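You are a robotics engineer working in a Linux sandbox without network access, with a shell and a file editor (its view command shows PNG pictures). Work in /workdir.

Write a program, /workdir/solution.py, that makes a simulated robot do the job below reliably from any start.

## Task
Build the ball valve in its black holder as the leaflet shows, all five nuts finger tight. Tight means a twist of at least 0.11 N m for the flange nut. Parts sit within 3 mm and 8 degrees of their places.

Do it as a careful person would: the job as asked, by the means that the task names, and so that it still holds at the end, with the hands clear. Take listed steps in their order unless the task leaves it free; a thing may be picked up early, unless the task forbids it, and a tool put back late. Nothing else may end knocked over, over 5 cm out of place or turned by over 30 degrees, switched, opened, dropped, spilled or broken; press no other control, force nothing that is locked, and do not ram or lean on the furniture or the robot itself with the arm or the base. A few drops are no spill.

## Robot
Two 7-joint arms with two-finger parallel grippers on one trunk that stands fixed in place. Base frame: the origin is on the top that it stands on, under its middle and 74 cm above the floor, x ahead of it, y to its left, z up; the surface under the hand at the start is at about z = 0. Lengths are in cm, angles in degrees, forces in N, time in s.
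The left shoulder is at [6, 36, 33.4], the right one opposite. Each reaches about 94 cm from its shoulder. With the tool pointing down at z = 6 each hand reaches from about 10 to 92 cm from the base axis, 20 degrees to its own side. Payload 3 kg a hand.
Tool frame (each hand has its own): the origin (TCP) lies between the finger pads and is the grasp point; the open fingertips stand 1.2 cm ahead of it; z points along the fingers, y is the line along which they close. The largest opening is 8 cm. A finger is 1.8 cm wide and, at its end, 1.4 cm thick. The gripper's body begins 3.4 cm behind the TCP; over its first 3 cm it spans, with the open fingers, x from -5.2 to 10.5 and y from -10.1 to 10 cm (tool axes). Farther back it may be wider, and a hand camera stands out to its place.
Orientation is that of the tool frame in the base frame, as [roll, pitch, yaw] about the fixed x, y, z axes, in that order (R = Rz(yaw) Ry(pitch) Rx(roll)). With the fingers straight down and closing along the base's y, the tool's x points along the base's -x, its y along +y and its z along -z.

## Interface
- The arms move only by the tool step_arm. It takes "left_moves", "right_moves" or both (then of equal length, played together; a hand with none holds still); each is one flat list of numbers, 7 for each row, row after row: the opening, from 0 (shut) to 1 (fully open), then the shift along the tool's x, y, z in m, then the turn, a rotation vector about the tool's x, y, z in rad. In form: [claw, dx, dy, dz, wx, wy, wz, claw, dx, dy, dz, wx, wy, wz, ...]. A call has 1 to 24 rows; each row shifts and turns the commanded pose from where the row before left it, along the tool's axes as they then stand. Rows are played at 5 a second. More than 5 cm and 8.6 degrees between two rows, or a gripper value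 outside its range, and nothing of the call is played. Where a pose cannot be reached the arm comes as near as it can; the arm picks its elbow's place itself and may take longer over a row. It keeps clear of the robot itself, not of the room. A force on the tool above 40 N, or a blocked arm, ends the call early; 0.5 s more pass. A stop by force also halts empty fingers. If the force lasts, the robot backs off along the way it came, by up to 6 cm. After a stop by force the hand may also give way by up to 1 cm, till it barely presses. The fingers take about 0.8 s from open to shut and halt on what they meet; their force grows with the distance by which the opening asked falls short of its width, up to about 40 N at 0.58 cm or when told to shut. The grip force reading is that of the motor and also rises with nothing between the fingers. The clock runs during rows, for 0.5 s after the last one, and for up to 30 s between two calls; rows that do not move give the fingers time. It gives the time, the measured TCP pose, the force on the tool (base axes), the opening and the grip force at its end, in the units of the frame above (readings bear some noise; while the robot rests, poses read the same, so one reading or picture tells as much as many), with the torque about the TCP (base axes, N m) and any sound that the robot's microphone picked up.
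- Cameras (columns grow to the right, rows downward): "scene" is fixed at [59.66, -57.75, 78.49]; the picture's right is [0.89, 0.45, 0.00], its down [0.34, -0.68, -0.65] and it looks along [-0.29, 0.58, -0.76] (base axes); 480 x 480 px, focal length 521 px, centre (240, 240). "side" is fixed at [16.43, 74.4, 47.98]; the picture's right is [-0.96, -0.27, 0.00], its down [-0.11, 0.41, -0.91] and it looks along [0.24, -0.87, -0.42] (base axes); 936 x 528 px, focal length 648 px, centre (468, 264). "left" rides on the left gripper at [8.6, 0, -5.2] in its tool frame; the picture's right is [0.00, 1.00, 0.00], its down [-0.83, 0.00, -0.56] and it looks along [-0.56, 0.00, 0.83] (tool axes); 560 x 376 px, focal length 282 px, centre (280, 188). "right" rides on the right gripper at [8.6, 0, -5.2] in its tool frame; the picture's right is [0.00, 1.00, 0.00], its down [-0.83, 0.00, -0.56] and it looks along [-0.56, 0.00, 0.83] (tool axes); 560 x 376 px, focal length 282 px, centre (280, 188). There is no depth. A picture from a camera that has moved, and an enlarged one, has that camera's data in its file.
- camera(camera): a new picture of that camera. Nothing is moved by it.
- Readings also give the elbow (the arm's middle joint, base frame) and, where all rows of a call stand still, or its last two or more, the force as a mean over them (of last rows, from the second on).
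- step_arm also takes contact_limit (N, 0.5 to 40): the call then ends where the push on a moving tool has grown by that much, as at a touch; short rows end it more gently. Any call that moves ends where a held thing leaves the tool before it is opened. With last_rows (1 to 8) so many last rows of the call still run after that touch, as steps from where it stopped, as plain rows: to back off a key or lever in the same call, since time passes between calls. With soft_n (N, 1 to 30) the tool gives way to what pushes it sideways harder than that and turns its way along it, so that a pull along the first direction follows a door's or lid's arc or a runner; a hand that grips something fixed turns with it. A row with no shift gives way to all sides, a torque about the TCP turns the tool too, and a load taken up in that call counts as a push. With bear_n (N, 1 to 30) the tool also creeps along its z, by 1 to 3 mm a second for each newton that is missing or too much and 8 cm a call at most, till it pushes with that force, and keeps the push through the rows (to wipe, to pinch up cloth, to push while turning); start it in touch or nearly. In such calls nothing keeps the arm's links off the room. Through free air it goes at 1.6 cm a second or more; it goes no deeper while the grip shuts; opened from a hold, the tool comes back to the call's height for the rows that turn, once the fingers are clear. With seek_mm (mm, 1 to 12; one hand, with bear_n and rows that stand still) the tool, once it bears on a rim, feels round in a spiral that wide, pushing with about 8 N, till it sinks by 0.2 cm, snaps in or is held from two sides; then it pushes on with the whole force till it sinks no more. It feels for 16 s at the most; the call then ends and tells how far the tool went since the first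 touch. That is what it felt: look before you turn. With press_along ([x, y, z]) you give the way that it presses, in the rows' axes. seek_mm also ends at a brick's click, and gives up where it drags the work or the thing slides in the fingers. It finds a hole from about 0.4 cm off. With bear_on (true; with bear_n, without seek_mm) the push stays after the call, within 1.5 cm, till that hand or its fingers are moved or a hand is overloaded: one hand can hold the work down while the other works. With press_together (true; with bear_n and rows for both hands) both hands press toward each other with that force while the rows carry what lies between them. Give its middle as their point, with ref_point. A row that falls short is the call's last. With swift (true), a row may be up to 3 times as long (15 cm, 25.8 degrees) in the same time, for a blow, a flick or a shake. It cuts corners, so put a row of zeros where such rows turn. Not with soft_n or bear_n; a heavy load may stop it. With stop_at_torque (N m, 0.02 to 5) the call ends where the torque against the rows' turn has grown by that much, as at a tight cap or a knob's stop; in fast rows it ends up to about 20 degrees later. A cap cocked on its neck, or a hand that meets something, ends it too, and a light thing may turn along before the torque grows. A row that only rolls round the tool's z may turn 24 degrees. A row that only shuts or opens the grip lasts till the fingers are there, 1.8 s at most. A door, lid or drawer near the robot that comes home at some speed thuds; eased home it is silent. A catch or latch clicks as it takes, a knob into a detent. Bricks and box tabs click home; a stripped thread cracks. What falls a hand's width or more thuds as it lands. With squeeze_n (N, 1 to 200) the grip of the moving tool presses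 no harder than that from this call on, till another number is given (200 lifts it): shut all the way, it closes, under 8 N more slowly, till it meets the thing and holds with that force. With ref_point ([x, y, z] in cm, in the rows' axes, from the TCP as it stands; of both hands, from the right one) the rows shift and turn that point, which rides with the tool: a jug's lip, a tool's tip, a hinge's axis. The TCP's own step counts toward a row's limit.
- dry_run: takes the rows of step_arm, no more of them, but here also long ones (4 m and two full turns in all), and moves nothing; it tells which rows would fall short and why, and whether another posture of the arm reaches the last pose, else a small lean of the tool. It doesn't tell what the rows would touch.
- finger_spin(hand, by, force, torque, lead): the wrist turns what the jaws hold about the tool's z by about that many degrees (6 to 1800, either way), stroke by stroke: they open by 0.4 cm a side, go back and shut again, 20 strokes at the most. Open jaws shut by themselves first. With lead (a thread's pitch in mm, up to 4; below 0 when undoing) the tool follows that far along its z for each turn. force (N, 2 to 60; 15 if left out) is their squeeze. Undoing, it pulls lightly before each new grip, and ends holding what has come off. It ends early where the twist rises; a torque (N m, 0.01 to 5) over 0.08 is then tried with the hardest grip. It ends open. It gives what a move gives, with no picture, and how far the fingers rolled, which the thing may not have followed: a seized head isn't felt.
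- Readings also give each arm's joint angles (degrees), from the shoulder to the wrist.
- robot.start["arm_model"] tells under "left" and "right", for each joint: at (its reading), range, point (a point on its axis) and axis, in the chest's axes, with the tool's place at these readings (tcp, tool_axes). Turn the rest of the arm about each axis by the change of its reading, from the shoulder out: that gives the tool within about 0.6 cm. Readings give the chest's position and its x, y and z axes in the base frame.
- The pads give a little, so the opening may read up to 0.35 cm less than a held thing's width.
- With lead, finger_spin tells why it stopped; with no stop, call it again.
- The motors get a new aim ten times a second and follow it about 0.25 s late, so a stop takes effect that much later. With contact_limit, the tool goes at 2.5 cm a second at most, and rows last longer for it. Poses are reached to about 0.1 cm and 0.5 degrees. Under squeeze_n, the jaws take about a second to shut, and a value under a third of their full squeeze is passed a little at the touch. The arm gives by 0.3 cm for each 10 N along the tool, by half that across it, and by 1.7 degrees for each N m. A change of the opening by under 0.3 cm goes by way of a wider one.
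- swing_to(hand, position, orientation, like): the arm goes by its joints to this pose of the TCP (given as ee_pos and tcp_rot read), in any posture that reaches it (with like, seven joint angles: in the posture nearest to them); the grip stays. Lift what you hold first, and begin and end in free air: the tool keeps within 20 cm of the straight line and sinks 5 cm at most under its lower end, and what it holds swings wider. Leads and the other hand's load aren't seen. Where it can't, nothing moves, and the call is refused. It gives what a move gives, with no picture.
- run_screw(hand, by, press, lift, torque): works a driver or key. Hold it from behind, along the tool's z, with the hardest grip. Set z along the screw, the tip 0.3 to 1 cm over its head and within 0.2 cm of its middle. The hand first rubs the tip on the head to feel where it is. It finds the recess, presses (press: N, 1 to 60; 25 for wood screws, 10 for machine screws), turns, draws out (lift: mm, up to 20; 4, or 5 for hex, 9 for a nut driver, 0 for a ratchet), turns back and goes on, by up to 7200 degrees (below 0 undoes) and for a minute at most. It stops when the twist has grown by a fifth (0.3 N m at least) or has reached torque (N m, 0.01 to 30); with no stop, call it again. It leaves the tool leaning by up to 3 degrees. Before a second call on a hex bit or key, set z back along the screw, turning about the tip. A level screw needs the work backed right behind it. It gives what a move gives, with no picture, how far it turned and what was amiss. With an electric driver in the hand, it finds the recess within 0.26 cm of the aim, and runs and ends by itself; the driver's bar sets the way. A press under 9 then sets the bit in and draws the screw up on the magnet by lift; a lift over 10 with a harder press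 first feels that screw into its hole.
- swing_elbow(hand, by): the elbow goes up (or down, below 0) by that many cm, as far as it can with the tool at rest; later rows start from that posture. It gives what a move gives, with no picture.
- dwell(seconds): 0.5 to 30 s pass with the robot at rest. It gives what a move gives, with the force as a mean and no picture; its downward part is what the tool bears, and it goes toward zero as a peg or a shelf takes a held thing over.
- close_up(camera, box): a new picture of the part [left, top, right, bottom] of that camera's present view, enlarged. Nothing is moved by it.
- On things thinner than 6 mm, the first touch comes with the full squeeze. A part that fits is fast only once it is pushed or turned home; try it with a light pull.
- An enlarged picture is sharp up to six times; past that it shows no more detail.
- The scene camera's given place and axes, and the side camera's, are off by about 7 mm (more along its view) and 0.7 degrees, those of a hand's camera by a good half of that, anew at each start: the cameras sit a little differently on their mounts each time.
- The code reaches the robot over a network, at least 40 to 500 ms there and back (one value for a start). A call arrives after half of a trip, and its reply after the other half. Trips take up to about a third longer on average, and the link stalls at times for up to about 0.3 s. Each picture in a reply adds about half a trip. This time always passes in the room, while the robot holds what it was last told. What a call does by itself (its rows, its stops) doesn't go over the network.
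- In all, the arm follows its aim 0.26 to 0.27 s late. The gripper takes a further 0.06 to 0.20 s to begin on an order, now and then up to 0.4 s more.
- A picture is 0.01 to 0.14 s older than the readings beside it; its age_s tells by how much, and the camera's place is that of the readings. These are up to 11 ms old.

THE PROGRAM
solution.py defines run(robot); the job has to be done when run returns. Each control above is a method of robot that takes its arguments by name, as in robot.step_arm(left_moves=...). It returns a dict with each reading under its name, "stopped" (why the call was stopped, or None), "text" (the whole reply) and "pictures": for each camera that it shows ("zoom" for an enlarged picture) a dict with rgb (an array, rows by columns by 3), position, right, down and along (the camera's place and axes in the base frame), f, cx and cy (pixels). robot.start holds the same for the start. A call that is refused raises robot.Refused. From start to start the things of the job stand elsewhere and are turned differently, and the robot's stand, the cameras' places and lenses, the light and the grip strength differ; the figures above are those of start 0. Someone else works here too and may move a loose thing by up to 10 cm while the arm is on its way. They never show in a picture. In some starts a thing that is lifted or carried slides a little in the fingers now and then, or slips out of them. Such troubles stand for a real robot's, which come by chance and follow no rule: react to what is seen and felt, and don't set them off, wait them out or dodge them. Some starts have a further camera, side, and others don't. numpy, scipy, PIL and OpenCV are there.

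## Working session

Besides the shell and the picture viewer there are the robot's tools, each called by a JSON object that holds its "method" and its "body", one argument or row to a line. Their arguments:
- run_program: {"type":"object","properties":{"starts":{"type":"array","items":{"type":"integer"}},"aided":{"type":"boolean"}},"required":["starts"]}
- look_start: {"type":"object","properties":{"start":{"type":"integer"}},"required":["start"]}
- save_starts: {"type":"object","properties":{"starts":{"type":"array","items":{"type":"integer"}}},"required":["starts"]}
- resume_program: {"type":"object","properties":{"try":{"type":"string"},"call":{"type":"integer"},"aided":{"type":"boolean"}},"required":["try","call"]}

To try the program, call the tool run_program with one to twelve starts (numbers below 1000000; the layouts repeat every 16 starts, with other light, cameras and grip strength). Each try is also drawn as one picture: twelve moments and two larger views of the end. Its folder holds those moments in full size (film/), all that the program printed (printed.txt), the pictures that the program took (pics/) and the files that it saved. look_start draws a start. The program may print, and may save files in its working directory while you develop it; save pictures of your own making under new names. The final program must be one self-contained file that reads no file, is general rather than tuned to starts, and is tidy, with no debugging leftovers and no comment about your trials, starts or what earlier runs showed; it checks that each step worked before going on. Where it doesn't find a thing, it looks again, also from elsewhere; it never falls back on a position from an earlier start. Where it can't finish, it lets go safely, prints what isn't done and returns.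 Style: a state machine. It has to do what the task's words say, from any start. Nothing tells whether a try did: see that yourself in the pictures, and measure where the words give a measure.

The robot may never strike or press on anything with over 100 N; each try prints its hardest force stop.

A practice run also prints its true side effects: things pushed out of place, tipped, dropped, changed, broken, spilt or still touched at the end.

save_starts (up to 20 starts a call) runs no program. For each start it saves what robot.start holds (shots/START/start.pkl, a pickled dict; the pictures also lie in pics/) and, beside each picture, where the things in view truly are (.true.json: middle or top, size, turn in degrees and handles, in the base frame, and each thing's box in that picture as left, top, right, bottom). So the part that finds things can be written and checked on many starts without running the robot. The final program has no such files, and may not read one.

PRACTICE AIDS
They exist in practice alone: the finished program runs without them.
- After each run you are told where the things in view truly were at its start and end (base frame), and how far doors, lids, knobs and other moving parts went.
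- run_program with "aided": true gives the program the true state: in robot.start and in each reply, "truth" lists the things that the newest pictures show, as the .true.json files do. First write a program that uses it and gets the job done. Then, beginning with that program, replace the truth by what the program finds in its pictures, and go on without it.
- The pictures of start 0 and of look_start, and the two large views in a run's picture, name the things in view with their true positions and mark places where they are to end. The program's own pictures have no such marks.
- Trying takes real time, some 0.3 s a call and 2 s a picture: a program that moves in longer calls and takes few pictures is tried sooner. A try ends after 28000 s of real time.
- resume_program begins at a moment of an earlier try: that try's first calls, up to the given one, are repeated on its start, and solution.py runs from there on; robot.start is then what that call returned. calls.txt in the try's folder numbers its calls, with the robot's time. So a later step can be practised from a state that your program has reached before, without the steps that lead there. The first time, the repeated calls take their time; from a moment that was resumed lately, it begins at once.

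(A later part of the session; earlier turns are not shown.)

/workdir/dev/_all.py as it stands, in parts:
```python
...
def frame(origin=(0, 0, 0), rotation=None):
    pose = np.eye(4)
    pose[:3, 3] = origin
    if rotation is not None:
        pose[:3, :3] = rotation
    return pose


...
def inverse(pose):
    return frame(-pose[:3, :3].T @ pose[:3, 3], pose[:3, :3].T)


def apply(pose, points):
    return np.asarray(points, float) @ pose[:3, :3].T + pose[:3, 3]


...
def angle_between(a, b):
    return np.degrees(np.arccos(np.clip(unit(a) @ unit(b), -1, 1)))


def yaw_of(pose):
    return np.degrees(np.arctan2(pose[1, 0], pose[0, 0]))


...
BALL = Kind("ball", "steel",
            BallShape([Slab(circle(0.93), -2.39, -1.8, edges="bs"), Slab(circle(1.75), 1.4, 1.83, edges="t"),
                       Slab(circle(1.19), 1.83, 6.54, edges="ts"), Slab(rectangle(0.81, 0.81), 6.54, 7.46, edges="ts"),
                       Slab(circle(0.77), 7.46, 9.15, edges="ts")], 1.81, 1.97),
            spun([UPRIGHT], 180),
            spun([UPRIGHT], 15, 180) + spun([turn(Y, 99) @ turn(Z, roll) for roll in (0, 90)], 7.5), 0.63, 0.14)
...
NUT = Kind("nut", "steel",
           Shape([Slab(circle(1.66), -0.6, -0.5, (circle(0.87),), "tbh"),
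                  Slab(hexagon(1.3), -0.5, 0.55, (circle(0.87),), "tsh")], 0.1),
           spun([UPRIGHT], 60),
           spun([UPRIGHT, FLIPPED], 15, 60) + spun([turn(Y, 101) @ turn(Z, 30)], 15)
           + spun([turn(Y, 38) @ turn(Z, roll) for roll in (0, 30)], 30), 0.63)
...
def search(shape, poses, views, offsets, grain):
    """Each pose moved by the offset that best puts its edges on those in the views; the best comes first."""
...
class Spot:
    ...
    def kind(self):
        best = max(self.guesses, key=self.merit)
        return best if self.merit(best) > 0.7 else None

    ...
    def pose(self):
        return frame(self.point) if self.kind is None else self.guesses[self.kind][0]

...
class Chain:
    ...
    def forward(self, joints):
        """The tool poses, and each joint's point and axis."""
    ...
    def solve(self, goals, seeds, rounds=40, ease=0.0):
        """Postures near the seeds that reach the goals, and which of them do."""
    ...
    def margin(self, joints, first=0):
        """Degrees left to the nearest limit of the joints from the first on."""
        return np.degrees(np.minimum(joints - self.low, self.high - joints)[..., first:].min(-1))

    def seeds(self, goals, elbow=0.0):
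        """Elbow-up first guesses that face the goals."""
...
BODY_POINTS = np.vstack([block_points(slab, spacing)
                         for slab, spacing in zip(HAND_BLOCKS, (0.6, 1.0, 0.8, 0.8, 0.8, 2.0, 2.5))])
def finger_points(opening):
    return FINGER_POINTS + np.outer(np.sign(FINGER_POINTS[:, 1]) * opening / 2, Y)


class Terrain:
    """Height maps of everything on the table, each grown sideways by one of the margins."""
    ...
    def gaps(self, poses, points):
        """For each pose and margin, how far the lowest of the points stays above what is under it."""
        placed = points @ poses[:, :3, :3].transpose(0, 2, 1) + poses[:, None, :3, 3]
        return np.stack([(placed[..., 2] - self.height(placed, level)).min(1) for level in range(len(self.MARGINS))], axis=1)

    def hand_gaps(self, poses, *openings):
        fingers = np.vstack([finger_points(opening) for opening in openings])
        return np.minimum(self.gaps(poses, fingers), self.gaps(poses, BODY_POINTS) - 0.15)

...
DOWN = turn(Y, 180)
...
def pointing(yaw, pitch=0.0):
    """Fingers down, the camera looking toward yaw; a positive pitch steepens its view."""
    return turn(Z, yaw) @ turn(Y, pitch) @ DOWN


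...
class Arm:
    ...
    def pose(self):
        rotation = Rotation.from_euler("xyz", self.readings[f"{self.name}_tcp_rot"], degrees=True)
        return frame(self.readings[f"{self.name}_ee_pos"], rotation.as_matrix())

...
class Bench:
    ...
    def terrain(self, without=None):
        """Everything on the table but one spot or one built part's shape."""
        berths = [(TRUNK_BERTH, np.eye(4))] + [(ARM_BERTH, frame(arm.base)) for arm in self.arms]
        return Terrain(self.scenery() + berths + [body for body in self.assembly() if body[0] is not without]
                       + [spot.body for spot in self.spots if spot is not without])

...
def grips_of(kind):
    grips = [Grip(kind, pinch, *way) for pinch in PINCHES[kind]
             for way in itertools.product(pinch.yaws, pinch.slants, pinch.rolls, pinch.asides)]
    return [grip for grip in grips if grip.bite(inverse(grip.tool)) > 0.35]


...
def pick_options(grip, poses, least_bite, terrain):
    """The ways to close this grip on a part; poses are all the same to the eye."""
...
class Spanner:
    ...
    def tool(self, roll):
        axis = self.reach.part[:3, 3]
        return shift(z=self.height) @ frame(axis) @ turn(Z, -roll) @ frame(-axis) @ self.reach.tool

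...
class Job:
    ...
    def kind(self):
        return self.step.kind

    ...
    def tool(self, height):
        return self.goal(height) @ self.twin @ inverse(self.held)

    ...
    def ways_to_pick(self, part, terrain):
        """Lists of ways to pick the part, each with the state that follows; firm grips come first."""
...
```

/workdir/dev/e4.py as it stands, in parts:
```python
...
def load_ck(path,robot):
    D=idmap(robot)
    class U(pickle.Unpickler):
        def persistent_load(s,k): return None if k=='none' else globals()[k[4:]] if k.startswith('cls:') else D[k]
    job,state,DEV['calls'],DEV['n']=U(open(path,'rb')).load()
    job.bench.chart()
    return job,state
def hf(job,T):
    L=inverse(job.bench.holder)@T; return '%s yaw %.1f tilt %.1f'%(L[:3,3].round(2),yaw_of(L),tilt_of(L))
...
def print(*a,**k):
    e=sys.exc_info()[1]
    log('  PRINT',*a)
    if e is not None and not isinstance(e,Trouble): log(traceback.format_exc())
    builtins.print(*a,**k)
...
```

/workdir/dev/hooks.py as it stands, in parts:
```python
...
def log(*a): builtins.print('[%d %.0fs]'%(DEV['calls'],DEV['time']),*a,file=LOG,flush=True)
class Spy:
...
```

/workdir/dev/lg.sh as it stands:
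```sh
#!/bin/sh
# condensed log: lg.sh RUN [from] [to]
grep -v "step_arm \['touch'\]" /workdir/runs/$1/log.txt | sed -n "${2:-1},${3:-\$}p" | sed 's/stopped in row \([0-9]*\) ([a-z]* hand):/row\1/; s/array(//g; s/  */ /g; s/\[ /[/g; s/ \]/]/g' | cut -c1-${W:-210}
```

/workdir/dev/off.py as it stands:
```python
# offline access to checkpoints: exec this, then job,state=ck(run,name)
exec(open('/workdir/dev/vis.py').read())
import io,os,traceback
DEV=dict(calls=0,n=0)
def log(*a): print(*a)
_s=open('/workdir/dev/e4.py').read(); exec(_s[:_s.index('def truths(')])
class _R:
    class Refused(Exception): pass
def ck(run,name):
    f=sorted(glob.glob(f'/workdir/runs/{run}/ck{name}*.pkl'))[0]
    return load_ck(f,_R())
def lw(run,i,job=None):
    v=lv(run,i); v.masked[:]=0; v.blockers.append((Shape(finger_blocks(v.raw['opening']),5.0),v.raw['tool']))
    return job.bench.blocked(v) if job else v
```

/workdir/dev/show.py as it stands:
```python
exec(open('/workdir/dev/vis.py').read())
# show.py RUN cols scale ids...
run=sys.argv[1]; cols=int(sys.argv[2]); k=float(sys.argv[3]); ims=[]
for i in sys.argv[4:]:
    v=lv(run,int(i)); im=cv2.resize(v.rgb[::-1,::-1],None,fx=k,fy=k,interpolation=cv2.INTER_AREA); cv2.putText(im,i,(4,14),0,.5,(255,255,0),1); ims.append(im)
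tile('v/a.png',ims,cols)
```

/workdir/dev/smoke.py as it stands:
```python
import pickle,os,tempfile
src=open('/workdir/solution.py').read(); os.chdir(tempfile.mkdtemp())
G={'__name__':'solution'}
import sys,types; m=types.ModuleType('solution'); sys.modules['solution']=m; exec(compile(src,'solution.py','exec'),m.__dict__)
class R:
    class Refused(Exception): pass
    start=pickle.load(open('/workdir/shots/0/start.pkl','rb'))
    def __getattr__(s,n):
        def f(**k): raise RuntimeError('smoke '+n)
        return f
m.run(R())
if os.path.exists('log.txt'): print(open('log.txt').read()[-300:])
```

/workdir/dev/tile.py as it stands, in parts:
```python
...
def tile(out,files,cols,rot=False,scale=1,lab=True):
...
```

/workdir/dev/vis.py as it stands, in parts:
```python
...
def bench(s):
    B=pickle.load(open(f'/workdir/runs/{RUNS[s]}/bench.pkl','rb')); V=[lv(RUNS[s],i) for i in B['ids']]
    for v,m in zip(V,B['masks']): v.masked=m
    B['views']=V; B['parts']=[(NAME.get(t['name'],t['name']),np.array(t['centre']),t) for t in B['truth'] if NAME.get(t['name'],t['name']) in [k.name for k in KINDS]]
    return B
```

View /workdir/v/a.png

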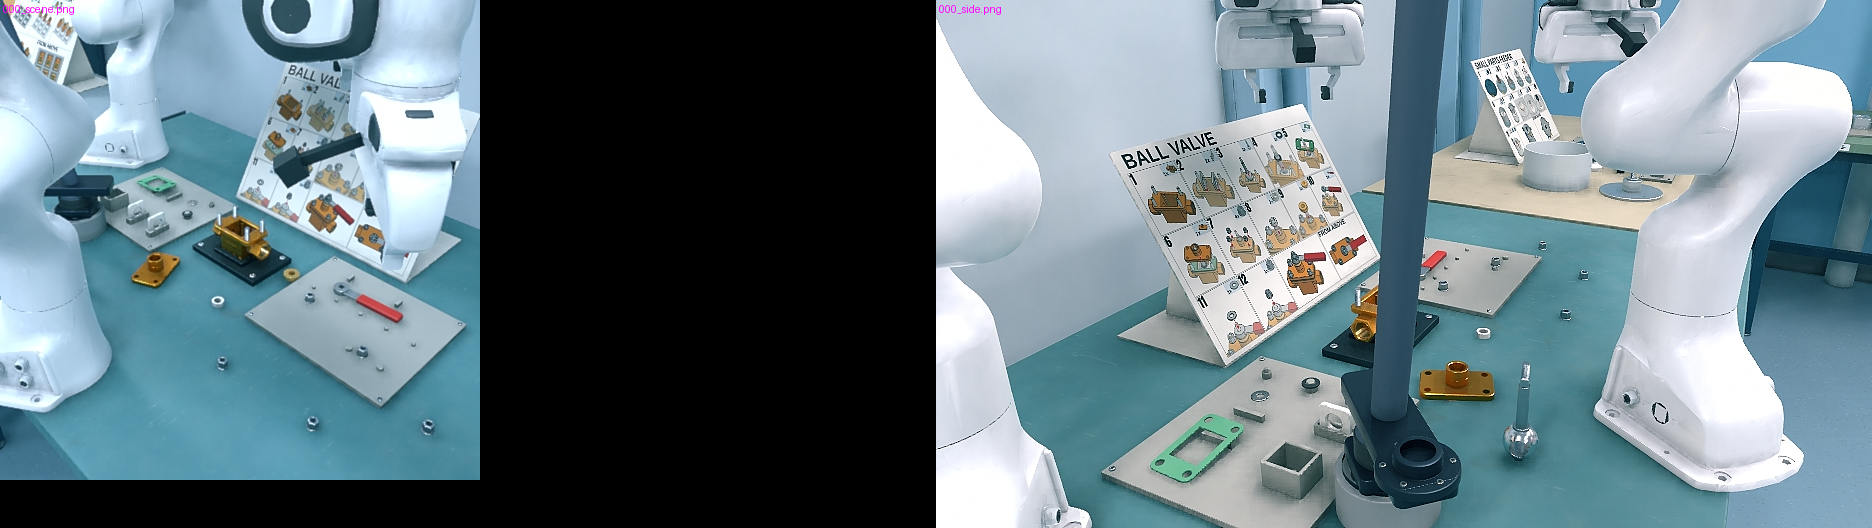

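```bash
cd /workdir; export OMP_NUM_THREADS=1; cat > /tmp/a.py <<'E'
exec(open('/workdir/dev/off.py').read())
def dists(arm,q,other):
    T,P,A=arm.chain.forward(np.atleast_2d(q))
    out=[]
    for a,b in ((P[:,1],P[:,2]),(P[:,3],P[:,4]),(P[:,4],P[:,6])):
        s=a[:,None]+np.linspace(0,1,12)[:,None]*(b-a)[:,None]
        out.append(np.linalg.norm(s[...,:2],axis=2).min(1))
    return np.array(out).T
def variants(arm,pose,elbows=(-100,-80,-60,-40,-20,0,20,40,60,80,100),ease=0.1):
    G=np.tile(pose,(len(elbows),1,1)); q,ok=arm.chain.solve(G,arm.chain.seeds(G,np.array(elbows,float)),40,ease)
    for e,qq,o,d in zip(elbows,q,ok,dists(arm,q,None)):
        if o: print('   ',e,np.degrees(qq).round(),'margin %.0f'%arm.chain.margin(qq),'pole',d.round(1))
j,_=ck('025_start49','0393')
for O,_ in j.ways_to_pick(j.spot.pose,j.bench.terrain(j.spot)):
    for o in O:
        print(o.arm.name,o.tool[:3,3].round(1),'lean',round(angle_between(o.tool[:3,2],-Z)),'yaw',round(yaw_of(o.tool@DOWN)),'lift %.2f'%o.lift,np.degrees(o.joints).round(),dists(o.arm,o.joints,None).round(1))
        variants(o.arm,o.raised)
j,_=ck('025_start63','0217')
print('63 actual',np.degrees(j.arm.joints),dists(j.arm,j.arm.joints,None))
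j,_=ck('025_start63','0190')
r=j.bench.arms[1]
for g in grips_of(BALL):
    if not g.exact: continue
    for o in pick_options(g,j.spot.pose@np.array(BALL.twins),0.6,j.bench.terrain(j.spot)):
        el=np.array([-100,-80,-60,-40,0,40,60,80,100.]); G=np.tile(o.raised,(len(el),1,1)); q,ok=r.chain.solve(G,r.chain.seeds(G,el),40,0.1)
        m=np.where(ok,r.chain.margin(q),-1)
        if m.max()>3: print('right','w',g.width,'lean',round(angle_between(o.tool[:3,2],-Z)),'yaw',round(yaw_of(o.tool@DOWN)),m.round(),np.degrees(q[m.argmax()]).round())
E
python3 /tmp/a.py 2>&1 | head -70
```

```text
left [ 17.1 -29.1   1.7] lean 30 yaw -168 lift 0.47 [  59.   50.   18.   96.   25.   42. -116.] [[23.8 19.7 29.9]]
    -100 [ -56.  -85.  107.   92.  106.   94. -137.] margin 14 pole [15.4  0.7 30.3]
    -80 [  49.   53.   29.   97.   11.   40. -108.] margin 46 pole [28.  22.6 30.2]
    -60 [  51.   53.   27.   97.   13.   40. -109.] margin 46 pole [27.5 22.3 30.1]
    -40 [  53.   52.   25.   96.   16.   40. -111.] margin 47 pole [26.6 21.7 30.1]
    -20 [  56.   51.   22.   96.   20.   41. -113.] margin 48 pole [25.4 20.8 30. ]
    0 [  58.   50.   19.   96.   23.   42. -115.] margin 49 pole [24.3 20.1 30. ]
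    20 [  60.   50.   17.   96.   26.   42. -117.] margin 49 pole [23.5 19.6 29.9]
    40 [  62.   49.   15.   96.   28.   43. -118.] margin 50 pole [22.9 19.1 29.9]
    60 [  63.   49.   14.   96.   29.   43. -119.] margin 50 pole [22.5 18.8 29.9]
    80 [  63.   49.   13.   96.   30.   43. -119.] margin 50 pole [22.3 18.7 29.9]
left [ 17.1 -29.1   1.7] lean 30 yaw -168 lift 0.47 [  59.   50.   18.   96.   25.   42. -116.] [[23.8 19.7 29.9]]
    -100 [ -56.  -85.  107.   92.  106.   94. -137.] margin 14 pole [15.4  0.7 30.3]
    -80 [  49.   53.   29.   97.   11.   40. -108.] margin 46 pole [28.  22.6 30.2]
    -60 [  51.   53.   27.   97.   13.   40. -109.] margin 46 pole [27.5 22.3 30.1]
    -40 [  53.   52.   25.   96.   16.   40. -111.] margin 47 pole [26.6 21.7 30.1]
    -20 [  56.   51.   22.   96.   20.   41. -113.] margin 48 pole [25.4 20.8 30. ]
    0 [  58.   50.   19.   96.   23.   42. -115.] margin 49 pole [24.3 20.1 30. ]
    20 [  60.   50.   17.   96.   26.   42. -117.] margin 49 pole [23.5 19.6 29.9]
    40 [  62.   49.   15.   96.   28.   43. -118.] margin 50 pole [22.9 19.1 29.9]
    60 [  63.   49.   14.   96.   29.   43. -119.] margin 50 pole [22.5 18.8 29.9]
    80 [  63.   49.   13.   96.   30.   43. -119.] margin 50 pole [22.3 18.7 29.9]
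63 actual [  66.1   18.3   19.8  130.6   41.3   45.3 -130.1] [[28.727 10.082 13.033]]
right w 1.19 lean 48 yaw -2 [-1. -1. -1. -1. -1.  5.  5.  5.  5.] [ 50. -53. 109. 169.  36.  49. 111.]
right w 1.19 lean 35 yaw 178 [-1. -1. -1. -1. -1. -1. -1. -1.  4.] [ 13.  39.  93. 170. -76.  76.   0.]
right w 1.19 lean 48 yaw 178 [-1.  6.  6.  6.  6.  6.  4.  4.  4.] [ 99.   2.  26. 168. -47.  56. -10.]
right w 1.19 lean 48 yaw -167 [-1.  2.  2.  2.  2.  2.  2.  0.  4.] [ 34.  18.  89. 170. -70.  68.  -3.]
```

```bash
cd /workdir; export OMP_NUM_THREADS=1; cat > /tmp/a.py <<'E'
exec(open('/workdir/dev/off.py').read())
j,_=ck('025_start49','0393')
b=j.bench; t=b.terrain(j.spot)
print(j.spot.pose[:3,3], [a.base for a in b.arms])
poses=j.spot.pose@np.array(NUT.twins)
flat=Terrain([])
for g in grips_of(NUT):
    if not g.exact: continue
    tools=poses@g.tool
    for T in tools:
        lean=angle_between(T[:3,2],-Z)
        G=t.hand_gaps(T[None],g.width,g.width+.6)[0]
        if G[0]>-3: print('w',g.width,'lean %.0f yaw %.0f'%(lean,yaw_of(T@DOWN)),'gaps',G.round(2),'flat',flat.hand_gaps(T[None],g.width)[0,0].round(2),'fing',t.gaps(T[None],finger_points(g.width+.6))[0].round(2),'body',t.gaps(T[None],BODY_POINTS)[0].round(2))
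E
python3 /tmp/a.py 2>&1 | head -40; grep -h "\[656 \|\[658 " runs/025_start49/log.txt | cut -c1-420;  W=230 sh dev/lg.sh 025_start49 | grep -v "head pan" | awk -F'[][ ]' '$2>=1335 && $2<=1372' | head -30
```

```text
[ 17.002 -29.089   0.59 ] [array([ 5.99, 36.01,  0.  ]), array([  5.99, -35.99,   0.  ])]
w 1.3 lean 40 yaw -168 gaps [-2.41 -2.41 -2.41] flat -1.61 fing [0.23 0.23 0.23] body [-2.26 -2.26 -2.26]
w 1.3 lean 40 yaw -108 gaps [ -1.61  -1.61 -44.  ] flat -1.61 fing [  0.23   0.23 -44.  ] body [ -1.46  -1.46 -39.24]
w 1.3 lean 30 yaw -168 gaps [ -0.39 -36.94 -37.24] flat 0.22 fing [0.22 0.22 0.22] body [ -0.24 -36.79 -37.09]
w 1.5 lean 40 yaw -138 gaps [-2.85 -2.85 -3.27] flat -1.66 fing [0.18 0.18 0.18] body [-2.7  -2.7  -3.12]
w 1.5 lean 30 yaw -138 gaps [ -0.59  -0.92 -36.99] flat 0.17 fing [0.17 0.17 0.17] body [ -0.44  -0.77 -36.84]
[656 1353s]    ! dry_run ["left hand would fall short: row 1 (row 1: the arm would meet the robot's body; short by 7.1 cm and 0.0 degrees; no clear posture reaches the last pose from here; it does with the tool turned by [5.0, 12.0, -8.0] degrees about the base axes)"]
[656 1353s]   approach 1 None
[656 1353s]   approach 0 None
[658 1356s]    ! dry_run ["left hand would fall short: row 1 (row 1: the arm would meet the robot's body; short by 6.6 cm and 0.0 degrees; no clear posture reaches the last pose from here; it does with the tool turned by [-13.0, -2.0, 8.0] degrees about the base axes)"]
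[658 1356s]   approach 1 None
[658 1356s]   approach 0 None
[658 1356s]   PRINT nut: it cannot be reached
[658 1356s] RECOVER nut cpu 212 real 1818 rss 340
[658 1356s] FIND nut cpu 212 real 1818 rss 340
[1335 2577s] examine nut False [425, 426, 427] [-12.98 11.02 1.2] yaw 90.1 tilt 0.0 {'nut': 0.57} | 
[1341 2590s] examine nut True [428, 429, 430] [-16.48 1.02 1.39] yaw 105.5 tilt 5.5 {'nut': 0.8} | 
[1341 2590s] PICK nut cpu 441 real 3423 rss 448
[1341 2590s] approach 0 None
[1341 2590s] approach 0 None
[1344 2598s] approach 6 #0 left cost 3.9 lean 25 yaw 164 lift 0.51 w 1.50
[1349 2608s] shut -> 1.08 G 39 [0.1, 0.8, 4.3]
[1350 2610s] PRINT nut: the grip missed
[1350 2610s] RECOVER nut cpu 442 real 3440 rss 448
[1350 2610s] FIND nut cpu 442 real 3440 rss 448
[1357 2621s] examine nut False [432, 433, 434] [-16.52 0.98 1.34] yaw 76.1 tilt 6.0 {'nut': 0.82} | 
```

```bash
cd /workdir; cat dev/mk.sh; cat > dev/e5.py <<'E'
exec_e4=None
E
(sed '/^def run(robot):/,$d' dev/e4.py; cat <<'E'
import re
def run(robot):
    if 'arm_model' in robot.start: return
    spy=Spy(robot)
    job,state=load_ck('/workdir/runs/025_start49/ck0393_pick.pkl',spy)
    job.bench.arms[0].readings.update({k:v for k,v in robot.start.items() if k!='pictures'})
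    L,R=job.bench.arms; L.aim=L.pose
    log('L',L.pose[:3,3],np.degrees(L.joints),'R',R.pose[:3,3],np.degrees(R.joints))
    def q(*poses):
        rows=np.array(L.rows(poses,1e3,1e3))
        t=robot.dry_run(left_moves=rows.ravel().tolist())['text']
        m=re.search(r'row (\d+)[^(]*\(row (\d+): the arm ([^;]*); short by ([0-9.]+) cm and ([0-9.]+) degrees; (.*)\)',t)
        return (int(m[2]),m[3][-9:],float(m[4]),float(m[5]),m[6][:7]) if m else None
    def ray(c,phi,yaw,pitch,z):
        u=np.array([np.cos(np.radians(phi)),np.sin(np.radians(phi)),0]); A=pointing(yaw,pitch)
        r=q(frame(c+32*u+25*Z)@A,frame(c+32*u+z*Z)@A,frame(c+3*u+z*Z)@A)
        return 'free' if r is None else '%d:%s r=%.1f/%.0f %s'%(r[0],r[1],3+r[2],r[3],r[4])
    for phi in (0,32,65):
        for z in (1.5,10,20):
            log('base phi',phi,'z',z,'| away',*[ray(R.base,phi,phi+180,p,z)+' ;' for p in (0,-15,-25)],'| side',ray(R.base,phi,phi+90,0,z),'| toward',*[ray(R.base,phi,phi,p,z)+' ;' for p in (0,40)])
    for phi in (0,60):
        for z in (1.5,12):
            log('pole phi',phi,'z',z,'| away',*[ray(np.zeros(3),phi,phi+180,p,z)+' ;' for p in (0,-25)],'| side',ray(np.zeros(3),phi,phi+90,0,z))
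    nut=np.array([17.0,-29.09,1.6])
    for yaw in (-198,-168,-138,-108):
        log('nut yaw',yaw,*[str(q(frame(nut+25*Z)@pointing(yaw,p),frame(nut)@pointing(yaw,p)))+' ;' for p in (0,-10,-20,-30)])
E
) > dev/e5.py; sh dev/mk.sh dev/e5.py; sed -n '390,397p' runs/025_start49/calls.txt
```

```text
cd /workdir; cat src/*.py dev/hooks.py $1 > solution.py
python3 dev/smoke.py | tail -${N:-4}

390 740.2 s swing_to
391 740.3 s close_up
392 743.9 s swing_to
393 744.0 s close_up
394 751.1 s swing_to
395 751.2 s dry_run
396 753.4 s swing_to
397 753.5 s close_up
```

{"method": "resume_program", "body": {
  "try": "025_start49",
  "call": 394,
  "aided": true
}}

```text
start 49: the program ran to its end; ended at 751 s after 0 calls; force stops 0; side effects: bv nut4 on the floor; picture: runs/026_start49/film.png
truly, at the start (base frame, cm): valve seat middle [29.5, 27.5, 2.7], turned -90.0 degrees; valve seat middle [29.5, 34.0, 2.7], turned -90.0 degrees; valve ball middle [31.7, 46.7, 6.6], turned -8.0 degrees; thrust washer middle [37.0, 27.5, 1.8], turned -90.0 degrees; bonnet gasket middle [40.5, 37.6, 1.8], turned -92.0 degrees; valve bonnet middle [24.0, -24.9, 2.3], turned -178.0 degrees; packing ring middle [39.9, -1.1, 1.0], turned -6.0 degrees; gland bush middle [42.7, -5.4, 1.4], turned -178.0 degrees; valve lever middle [43.7, -17.3, 2.1], turned -96.0 degrees; steel washer middle [44.8, 29.4, 0.9], turned -88.0 degrees; flange nut middle [20.7, 17.2, 0.6], turned -172.0 degrees; flange nut middle [50.4, -25.4, 0.6], turned 171.0 degrees; flange nut middle [34.5, -15.8, 1.4], turned 73.0 degrees; flange nut middle [17.0, -29.0, 0.6], turned -19.0 degrees; flange nut middle [49.0, -3.1, 0.8], turned 176.0 degrees; leaflet middle [59.6, 20.9, 13.3],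 turned -89.0 degrees
truly, at the end (base frame, cm): valve seat middle [36.0, 12.9, 4.0], turned -90.0 degrees; valve seat middle [36.0, 9.0, 4.0], turned -90.0 degrees; valve ball middle [36.0, 10.9, 7.4], turned -90.0 degrees; thrust washer middle [36.0, 10.9, 6.0], turned -124.0 degrees; bonnet gasket middle [36.0, 11.0, 6.4], turned -90.0 degrees; valve bonnet middle [36.0, 10.9, 8.1], turned -90.0 degrees; packing ring middle [39.9, -1.1, 1.0], turned -6.0 degrees; gland bush middle [42.7, -5.4, 1.4], turned -178.0 degrees; valve lever middle [43.7, -17.3, 2.1], turned -96.0 degrees; steel washer middle [44.8, 29.4, 0.9], turned -88.0 degrees; flange nut middle [37.9, 7.5, 8.0], turned 111.0 degrees; flange nut middle [50.4, -25.4, 0.6], turned 171.0 degrees; flange nut middle [34.5, -15.8, 1.4], turned 73.0 degrees; flange nut middle [17.0, -29.0, 0.6], turned -19.0 degrees; flange nut middle [25.3, 34.6, -73.2], turned 152.0 degrees
```

```bash
cd /workdir; cut -c1-330 runs/026_start49/log.txt | sed 's/\[393 0s\] //'
```

```text
(no output)
```

```bash
cd /workdir; sed -i "/if 'arm_model' in robot.start: return/s/.*/    if robot.start.get('time',0)<1: return/" dev/e5.py; sh dev/mk.sh dev/e5.py
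```

```text
(no output)
```

{"method": "resume_program", "body": {
  "try": "025_start49",
  "call": 394,
  "aided": true
}}

```text
start 49: the program ran to its end; ended at 760 s after 82 calls; force stops 0; side effects: bv nut4 on the floor; picture: runs/027_start49/film.png
truly, at the start (base frame, cm): valve seat middle [29.5, 27.5, 2.7], turned -90.0 degrees; valve seat middle [29.5, 34.0, 2.7], turned -90.0 degrees; valve ball middle [31.7, 46.7, 6.6], turned -8.0 degrees; thrust washer middle [37.0, 27.5, 1.8], turned -90.0 degrees; bonnet gasket middle [40.5, 37.6, 1.8], turned -92.0 degrees; valve bonnet middle [24.0, -24.9, 2.3], turned -178.0 degrees; packing ring middle [39.9, -1.1, 1.0], turned -6.0 degrees; gland bush middle [42.7, -5.4, 1.4], turned -178.0 degrees; valve lever middle [43.7, -17.3, 2.1], turned -96.0 degrees; steel washer middle [44.8, 29.4, 0.9], turned -88.0 degrees; flange nut middle [20.7, 17.2, 0.6], turned -172.0 degrees; flange nut middle [50.4, -25.4, 0.6], turned 171.0 degrees; flange nut middle [34.5, -15.8, 1.4], turned 73.0 degrees; flange nut middle [17.0, -29.0, 0.6], turned -19.0 degrees; flange nut middle [49.0, -3.1, 0.8], turned 176.0 degrees; leaflet middle [59.6, 20.9, 13.3], turned -89.0 degrees
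truly, at the end (base frame, cm): valve ball middle [36.0, 10.9, 7.4], turned -90.0 degrees; bonnet gasket middle [36.0, 11.0, 6.4], turned -90.0 degrees; valve bonnet middle [36.0, 10.9, 8.1], turned -90.0 degrees; packing ring middle [39.9, -1.1, 1.0], turned -6.0 degrees; gland bush middle [42.7, -5.4, 1.4], turned -178.0 degrees; valve lever middle [43.7, -17.3, 2.1], turned -96.0 degrees; steel washer middle [44.8, 29.4, 0.9], turned -88.0 degrees; flange nut middle [37.9, 7.5, 8.0], turned 111.0 degrees; flange nut middle [50.4, -25.4, 0.6], turned 171.0 degrees; flange nut middle [34.5, -15.8, 1.4], turned 73.0 degrees; flange nut middle [17.0, -29.0, 0.6], turned -19.0 degrees
```

```bash
cd /workdir; cut -c1-330 runs/027_start49/log.txt | sed 's/\[393 0s\] //'
```

```text
L [ 17.13 -29.15  32.96] [  53.8   23.    22.4   92.2   23.    69.8 -101.9] R [-30.91 -59.47  73.06] [-141.8    0.1   -6.    54.8    0.3  125.3   -0.3]
base phi 0 z 1.5 | away 3:ot's body r=16.2/0 no clea ; 1:stretched r=5.9/2 no clea ; 1:stretched r=7.8/3 no clea ; | side 3:ot's body r=20.2/0 no clea | toward 3:other arm r=21.4/0 no clea ; 1:stretched r=11.6/63 no clea ;
base phi 0 z 10 | away 3:ot's body r=16.3/0 no clea ; 1:stretched r=5.9/2 no clea ; 1:stretched r=7.8/3 no clea ; | side 3:ot's body r=20.4/0 no clea | toward 3:ot's body r=19.7/0 no clea ; 1:stretched r=11.6/63 no clea ;
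base phi 0 z 20 | away 3:other arm r=17.3/0 no clea ; 1:stretched r=5.9/2 no clea ; 1:stretched r=7.8/3 no clea ; | side 3:other arm r=19.8/0 no clea | toward 3:other arm r=15.9/0 no clea ; 1:stretched r=11.6/63 no clea ;
base phi 32 z 1.5 | away 3:ot's body r=15.4/0 no clea ; 3:ot's body r=14.1/0 no clea ; 3:ot's body r=13.1/0 no clea ; | side 3:ot's body r=20.5/0 no clea | toward free ; free ;
base phi 32 z 10 | away 3:ot's body r=15.7/0 no clea ; 3:other arm r=12.3/0 no clea ; 3:ot's body r=11.6/0 no clea ; | side 3:ot's body r=20.4/0 no clea | toward free ; free ;
base phi 32 z 20 | away 3:other arm r=11.9/0 no clea ; 3:other arm r=10.0/0 no clea ; 3:other arm r=8.4/0 no clea ; | side 3:other arm r=16.6/0 no clea | toward free ; free ;
base phi 65 z 1.5 | away 3:ot's body r=15.5/0 no clea ; 3:ot's body r=14.2/0 no clea ; 3:ot's body r=13.1/0 no clea ; | side 3:ot's body r=20.3/0 no clea | toward 3:ot's body r=21.4/0 no clea ; 3:ot's body r=14.6/0 no clea ;
base phi 65 z 10 | away 3:ot's body r=15.5/0 no clea ; 3:other arm r=11.4/0 no clea ; 3:other arm r=11.4/0 no clea ; | side 3:ot's body r=20.5/0 no clea | toward 3:ot's body r=19.9/0 no clea ; 3:other arm r=12.9/0 no clea ;
base phi 65 z 20 | away 3:other arm r=13.4/0 no clea ; 3:other arm r=11.7/0 no clea ; 3:other arm r=10.3/0 no clea ; | side 3:other arm r=18.6/0 no clea | toward 3:other arm r=17.6/0 no clea ; 3:other arm r=13.0/0 no clea ;
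pole phi 0 z 1.5 | away 3:ot's body r=8.6/0 no clea ; 3:ot's body r=6.1/0 no clea ; | side 3:ot's body r=13.1/0 no clea
pole phi 0 z 12 | away 3:ot's body r=5.6/0 no clea ; free ; | side 3:ot's body r=10.3/0 no clea
pole phi 60 z 1.5 | away 1:ot's body r=13.5/10 no clea ; 1:ot's body r=16.2/11 no clea ; | side free
pole phi 60 z 12 | away 1:ot's body r=13.5/10 no clea ; 1:ot's body r=16.2/11 no clea ; | side free
nut yaw -198 (1, 'other arm', 4.4, 29.0, 'no clea') ; (1, 'other arm', 4.2, 24.0, 'no clea') ; (1, 'other arm', 3.9, 19.0, 'no clea') ; (1, 'other arm', 3.5, 17.0, 'no clea') ;
nut yaw -168 (1, 'other arm', 1.1, 5.0, 'no clea') ; (2, "ot's body", 8.7, 0.0, 'no clea') ; (2, "ot's body", 8.1, 0.0, 'no clea') ; (2, "ot's body", 7.0, 0.0, 'another') ;
nut yaw -138 (2, "ot's body", 9.2, 0.0, 'no clea') ; (2, "ot's body", 8.6, 0.0, 'no clea') ; (2, "ot's body", 7.9, 0.0, 'no clea') ; None ;
nut yaw -108 (1, 'other arm', 0.8, 9.0, 'no clea') ; (1, 'other arm', 0.5, 5.0, 'no clea') ; (2, "ot's body", 14.5, 0.0, 'no clea') ; (2, "ot's body", 14.3, 0.0, 'no clea') ;
```

```bash
cd /workdir; export OMP_NUM_THREADS=1; W=200 sh dev/lg.sh 025_start53 | grep -v "head pan" | awk -F'[][ ]' '($2>=872 && $2<=900) || ($2>=1076 && $2<=1100)' | grep -v "approach 0\|RECOVER" | cut -c1-170; cat > /tmp/a.py <<'E'
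exec(open('/workdir/dev/off.py').read())
for n in ('0878','1082'):
    f=sorted(glob.glob(f'/workdir/runs/025_start53/ck{n}_pick.pkl'))[0]
    j,_=load_ck(f,_R()); b=j.bench
    print(j.kind.name,j.spot.pose[:3,3],hf(j,j.spot.pose),'holder',b.holder[:3,3],'leaflet',hf(j,b.leaflet))
    print([(s.kind.name[:5],apply(inverse(b.holder),s.point)[:2].round(1)) for s in b.spots if s.kind and np.linalg.norm(s.point-j.spot.point)<14])
E
python3 /tmp/a.py; python3 dev/show.py 025_start53 3 1 $(grep -m1 "examine steel washer True" runs/025_start53/log.txt | grep -o "\[[0-9, ]*\]" | sed -n 1p | tr -d '[],')
```

```text
[872 1634s] examine steel washer False [223, 224] [25.62 13.34 0.75] yaw -171.5 tilt 101.0 {'nut': 1.1} | nut [25.6 13.4 0.8] y-101 t101
[878 1647s] examine steel washer True [225, 226] [-18.17 7.19 0.88] yaw 140.0 tilt 0.0 {'steel ': 1.01} | steel [-18.2 7.3 0.9] y-7 t0
[878 1647s] PICK steel washer cpu 216 real 2266 rss 330
[878 1647s] PRINT steel washer: it cannot be reached
[878 1647s] FIND steel washer cpu 217 real 2266 rss 330
[884 1655s] examine steel washer True [227, 228, 229] [-18.19 7.2 0.91] yaw -160.0 tilt 0.0 {'steel ': 0.9} | steel [-18.2 7.3 0.9] y-7 t0
[884 1655s] PICK steel washer cpu 219 real 2276 rss 330
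[884 1655s] PRINT steel washer: it cannot be reached
[884 1655s] FIND steel washer cpu 219 real 2276 rss 330
[888 1660s] examine steel washer True [230, 231] [-18.17 7.2 0.91] yaw 120.1 tilt 0.0 {'steel ': 0.97} | steel [-18.2 7.3 0.9] y-7 t0
[888 1660s] PICK steel washer cpu 220 real 2281 rss 330
[891 1666s] approach 3 #0 left cost 3.8 lean 8 yaw -60 lift 0.28 w 2.15
[897 1671s] ! step_arm ['row1 the force on the tool passed its limit at 40 N (the readings are from after the stop); the commanded pose is now the measured one']
[897 1671s] shut -> 2.06 G 40 [-1.4, 0.2, 2.0]
[897 1671s] gripped 2.06 refit [0.01 0. 0.01] err [-0.05 -0.06 -0.07] F [-1.4, 0.2, 2.0]
[900 1674s] held v233 same [0.2 0. 1.24] open 2.06 | [0.2 0. 1.2]
[900 1674s] CARRY steel washer cpu 221 real 2295 rss 330
[1076 1974s] survey 1536 nut0.85(63,-28)
[1082 1985s] examine nut True [310, 311, 312] [7.5 -1.63 0.34] yaw -90.1 tilt 95.5 {'nut': 1.14} | 
[1082 1985s] PICK nut cpu 277 real 2650 rss 348
[1082 1985s] PRINT nut: it cannot be reached
[1082 1985s] FIND nut cpu 277 real 2650 rss 370
[1086 1993s] examine nut False [313, 314] [7.5 -1.63 0.34] yaw 90.0 tilt 0.0 {'nut': np.float64(0.47)} | 
[1094 2005s] survey 145 
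[1098 2009s] examine nut False [318, 319] [12.34 0.94 1.2] yaw 90.0 tilt 0.0 {'nut': 0.53} | 
steel washer [43.143 29.179  0.884] [-18.17   7.19   0.88] yaw 140.0 tilt 0.0 holder [35.954 11.003  0.   ] leaflet [-1.63 13.65  0.  ] yaw -1.1 tilt 0.0
[('steel', array([-18.2,   7.2]))]
nut [34.325  3.503  0.336] [ 7.5  -1.63  0.34] yaw -90.1 tilt 95.5 holder [35.954 11.003  0.   ] leaflet [-1.63 13.65  0.  ] yaw -1.1 tilt 0.0
[('nut', array([ 7.5, -1.6]))]
```

View /workdir/v/a.png

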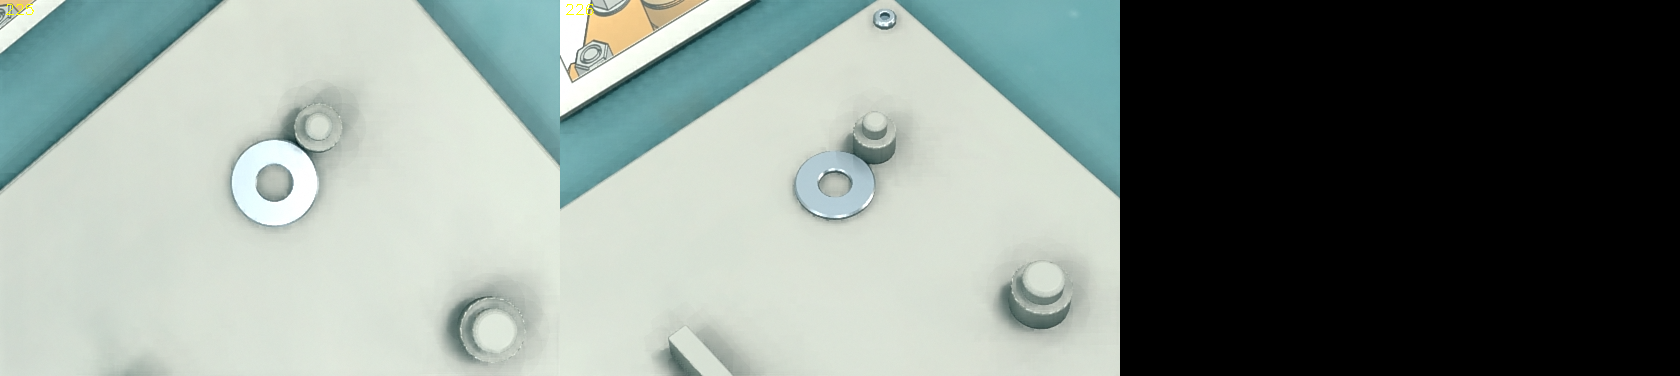

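```bash
cd /workdir; W=200 sh dev/lg.sh 025_start53 | grep -v "head pan" | awk -F'[][ ]' '($2>=918 && $2<=1160)' | grep -v "approach 0\|RECOVER" | grep "examine\|survey\|PRINT\|approach\|PUT" | cut -c1-150 | head -40;  W=200 sh dev/lg.sh 025_start58 | grep -v "head pan" | awk -F'[][ ]' '($2>=840 && $2<=1010)' | grep "examine\|survey\|PRINT\|approach\|PUT" | cut -c1-150 | head -30; grep -m1 "survey" runs/025_start58/log.txt | cut -c1-400
```

```text
[922 1707s] examine nut False [238, 239, 240] [25.62 13.34 0.75] yaw 90.0 tilt 0.0 {'nut': 0.7} | nut [25.6 13.4 0.8] y-101 t101
[928 1716s] survey 145 nut0.84(-28,-14) nut0.79(38,11) nut0.75(13,11)
[938 1733s] examine nut False [244, 245] [-28.07 -14.42 1.2] yaw 90.0 tilt 0.0 {'nut': 0.39} | 
[944 1747s] examine nut False [246, 247, 248] [13.04 10.8 1.2] yaw 90.0 tilt 0.0 {'nut': 0.53} | 
[950 1758s] examine nut False [249, 250, 251] [37.98 10.85 1.2] yaw 90.0 tilt 0.0 {'nut': 0.51} | 
[956 1770s] examine nut False [252, 253, 254] [37.92 -10.98 1.2] yaw 90.0 tilt 0.0 {'nut': 0.49} | 
[986 1815s] survey 960 nut0.72(-13,11)
[992 1826s] examine nut False [268, 269, 270] [13.22 10.93 0.36] yaw 136.7 tilt 82.7 {'nut': 0.74} | 
[996 1833s] examine nut False [271, 272] [-12.95 10.89 1.2] yaw 90.0 tilt 0.0 {'nut': 0.58} | 
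[1002 1846s] examine nut False [273, 274, 275] [-16.5 0.95 1.35] yaw 123.7 tilt 5.7 {'nut': 0.7} | 
[1006 1854s] examine nut False [276, 277] [13. -11.18 1.2] yaw 90.0 tilt 0.0 {'nut': 0.47} | 
[1010 1861s] examine nut False [278, 279] [-24.25 5.94 1.2] yaw 90.0 tilt 0.0 {'nut': 0.58} | 
[1014 1866s] examine nut False [280, 281] [-37.98 -11.17 1.2] yaw 90.0 tilt 0.0 {'nut': 0.59} | 
[1020 1878s] examine nut False [282, 283, 284] [-12.97 -11.12 1.2] yaw 90.0 tilt 0.0 {'nut': 0.46} | 
[1026 1892s] examine nut False [285, 286, 287] [-38.12 11.01 1.2] yaw 90.0 tilt 0.0 {'nut': 0.54} | 
[1076 1974s] survey 1536 nut0.85(63,-28)
[1082 1985s] examine nut True [310, 311, 312] [7.5 -1.63 0.34] yaw -90.1 tilt 95.5 {'nut': 1.14} | 
[1082 1985s] PRINT nut: it cannot be reached
[1086 1993s] examine nut False [313, 314] [7.5 -1.63 0.34] yaw 90.0 tilt 0.0 {'nut': np.float64(0.47)} | 
[1094 2005s] survey 145 
[1098 2009s] examine nut False [318, 319] [12.34 0.94 1.2] yaw 90.0 tilt 0.0 {'nut': 0.53} | 
[1104 2018s] examine nut False [320, 321, 322] [12.86 11.08 1.2] yaw 90.0 tilt 0.0 {'nut': 0.63} | 
[1110 2031s] examine nut False [323, 324, 325] [12.91 -11.13 1.2] yaw 90.0 tilt 0.0 {'nut': 0.57} | 
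[1134 2070s] survey 960 nut0.79(26,14) nut0.72(-38,11) nut0.77(38,-11)
[1138 2077s] examine nut True [337, 338] [25.67 13.35 0.74] yaw 151.5 tilt 101.0 {'nut': 1.26} | nut [25.6 13.4 0.8] y-101 t101
[1141 2084s] approach 3 #0 right cost 7.5 lean 32 yaw -106 lift 0.74 w 1.18
[1149 2092s] PUT_DOWN nut cpu 300 real 2770 rss 370
[861 1562s] survey 960 nut0.94(-6,12) nut0.75(13,11) nut0.79(13,-11)
[865 1577s] examine steel washer False [220, 221] [-6.38 11.8 0.61] yaw 140.8 tilt 0.0 {'nut': 1.19} | nut [-6.4 11.8 0.6] y51 t0
[869 1585s] examine steel washer False [222, 223] [28.71 -6.1 1.2] yaw 90.0 tilt 0.0 {'steel ': 0.33} | 
[873 1590s] examine steel washer False [224, 225] [18.98 6.88 1.2] yaw 90.0 tilt 0.0 {'steel ': 0.44} | 
[877 1595s] examine steel washer False [226, 227] [28.54 6.86 1.2] yaw 90.0 tilt 0.0 {'steel ': 0.4} | 
[881 1603s] examine steel washer False [228, 229] [-16.72 7.85 1.2] yaw 90.0 tilt 0.0 {'steel ': 0.55} | 
[932 1710s] survey 1536 nut1.00(-6,12) nut1.38(8,-0) nut0.74(13,11) nut0.72(13,-11) nut0.83(64,39) nut0.73(62,39) nut0.77(64,-30)
[936 1722s] examine steel washer False [250, 251] [-6.4 11.77 0.61] yaw 81.3 tilt 0.0 {'nut': 1.2} | nut [-6.4 11.8 0.6] y51 t0
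[942 1735s] examine steel washer False [252, 253] [62.39 -26.13 1.2] yaw 90.0 tilt 0.0 {'steel ': 0.33} | 
[952 1767s] examine steel washer False [254, 255] [-3.55 -40.01 1.2] yaw 90.0 tilt 0.0 {'nut': 0.35, 'steel ': 0.16} | 
[958 1788s] examine steel washer False [256, 257] [62.75 -13.15 1.2] yaw 90.0 tilt 0.0 {'steel ': 0.42} | 
[962 1793s] examine steel washer False [258, 259] [62.41 -6.53 1.2] yaw 90.0 tilt 0.0 {'steel ': 0.45} | 
[966 1798s] examine steel washer False [260, 261] [62.51 20.03 1.2] yaw 90.0 tilt 0.0 {'steel ': 0.57} | 
[970 1803s] examine steel washer False [262, 263] [25.45 1.68 1.2] yaw 90.0 tilt 0.0 {'steel ': 0.23} | 
[970 1803s] PRINT steel washer: no steel washer is to be seen
[996 1844s] survey 960 nut0.83(64,39) nut0.73(62,39) nut0.77(64,-30) nut1.05(-6,12) nut0.76(13,11) nut0.74(-17,1) nut0.73(-13,-11) stee1.05(-20,8)
[1000 1856s] examine steel washer True [276, 277] [-20. 7.88 0.87] yaw 90.0 tilt 0.0 {'steel ': 1.01} | steel [-20. 7.9 0.9] y5 t0
[1003 1861s] approach 6 #0 left cost 2.4 lean 0 yaw 135 lift 0.16 w 2.15
[82 125s]   survey 960 seat0.80(-17,-6) seat0.80(-23,-7) ball0.80(-31,-6) gask1.18(-28,4) leve1.23(31,-1) bonn1.14(-0,-18) glan1.03(34,13) pack1.02(8,-16) nut0.85(-6,12) nut1.03(43,-2) pack1.02(8,-16) nut1.02(29,19) thru0.80(-17,0) nut1.20(13,-16) nut1.01(7,-12) ball0.92(-25,-26) stee1.07(-20,8) nut0.87(-24,-29) pack0.76(30,1)
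```

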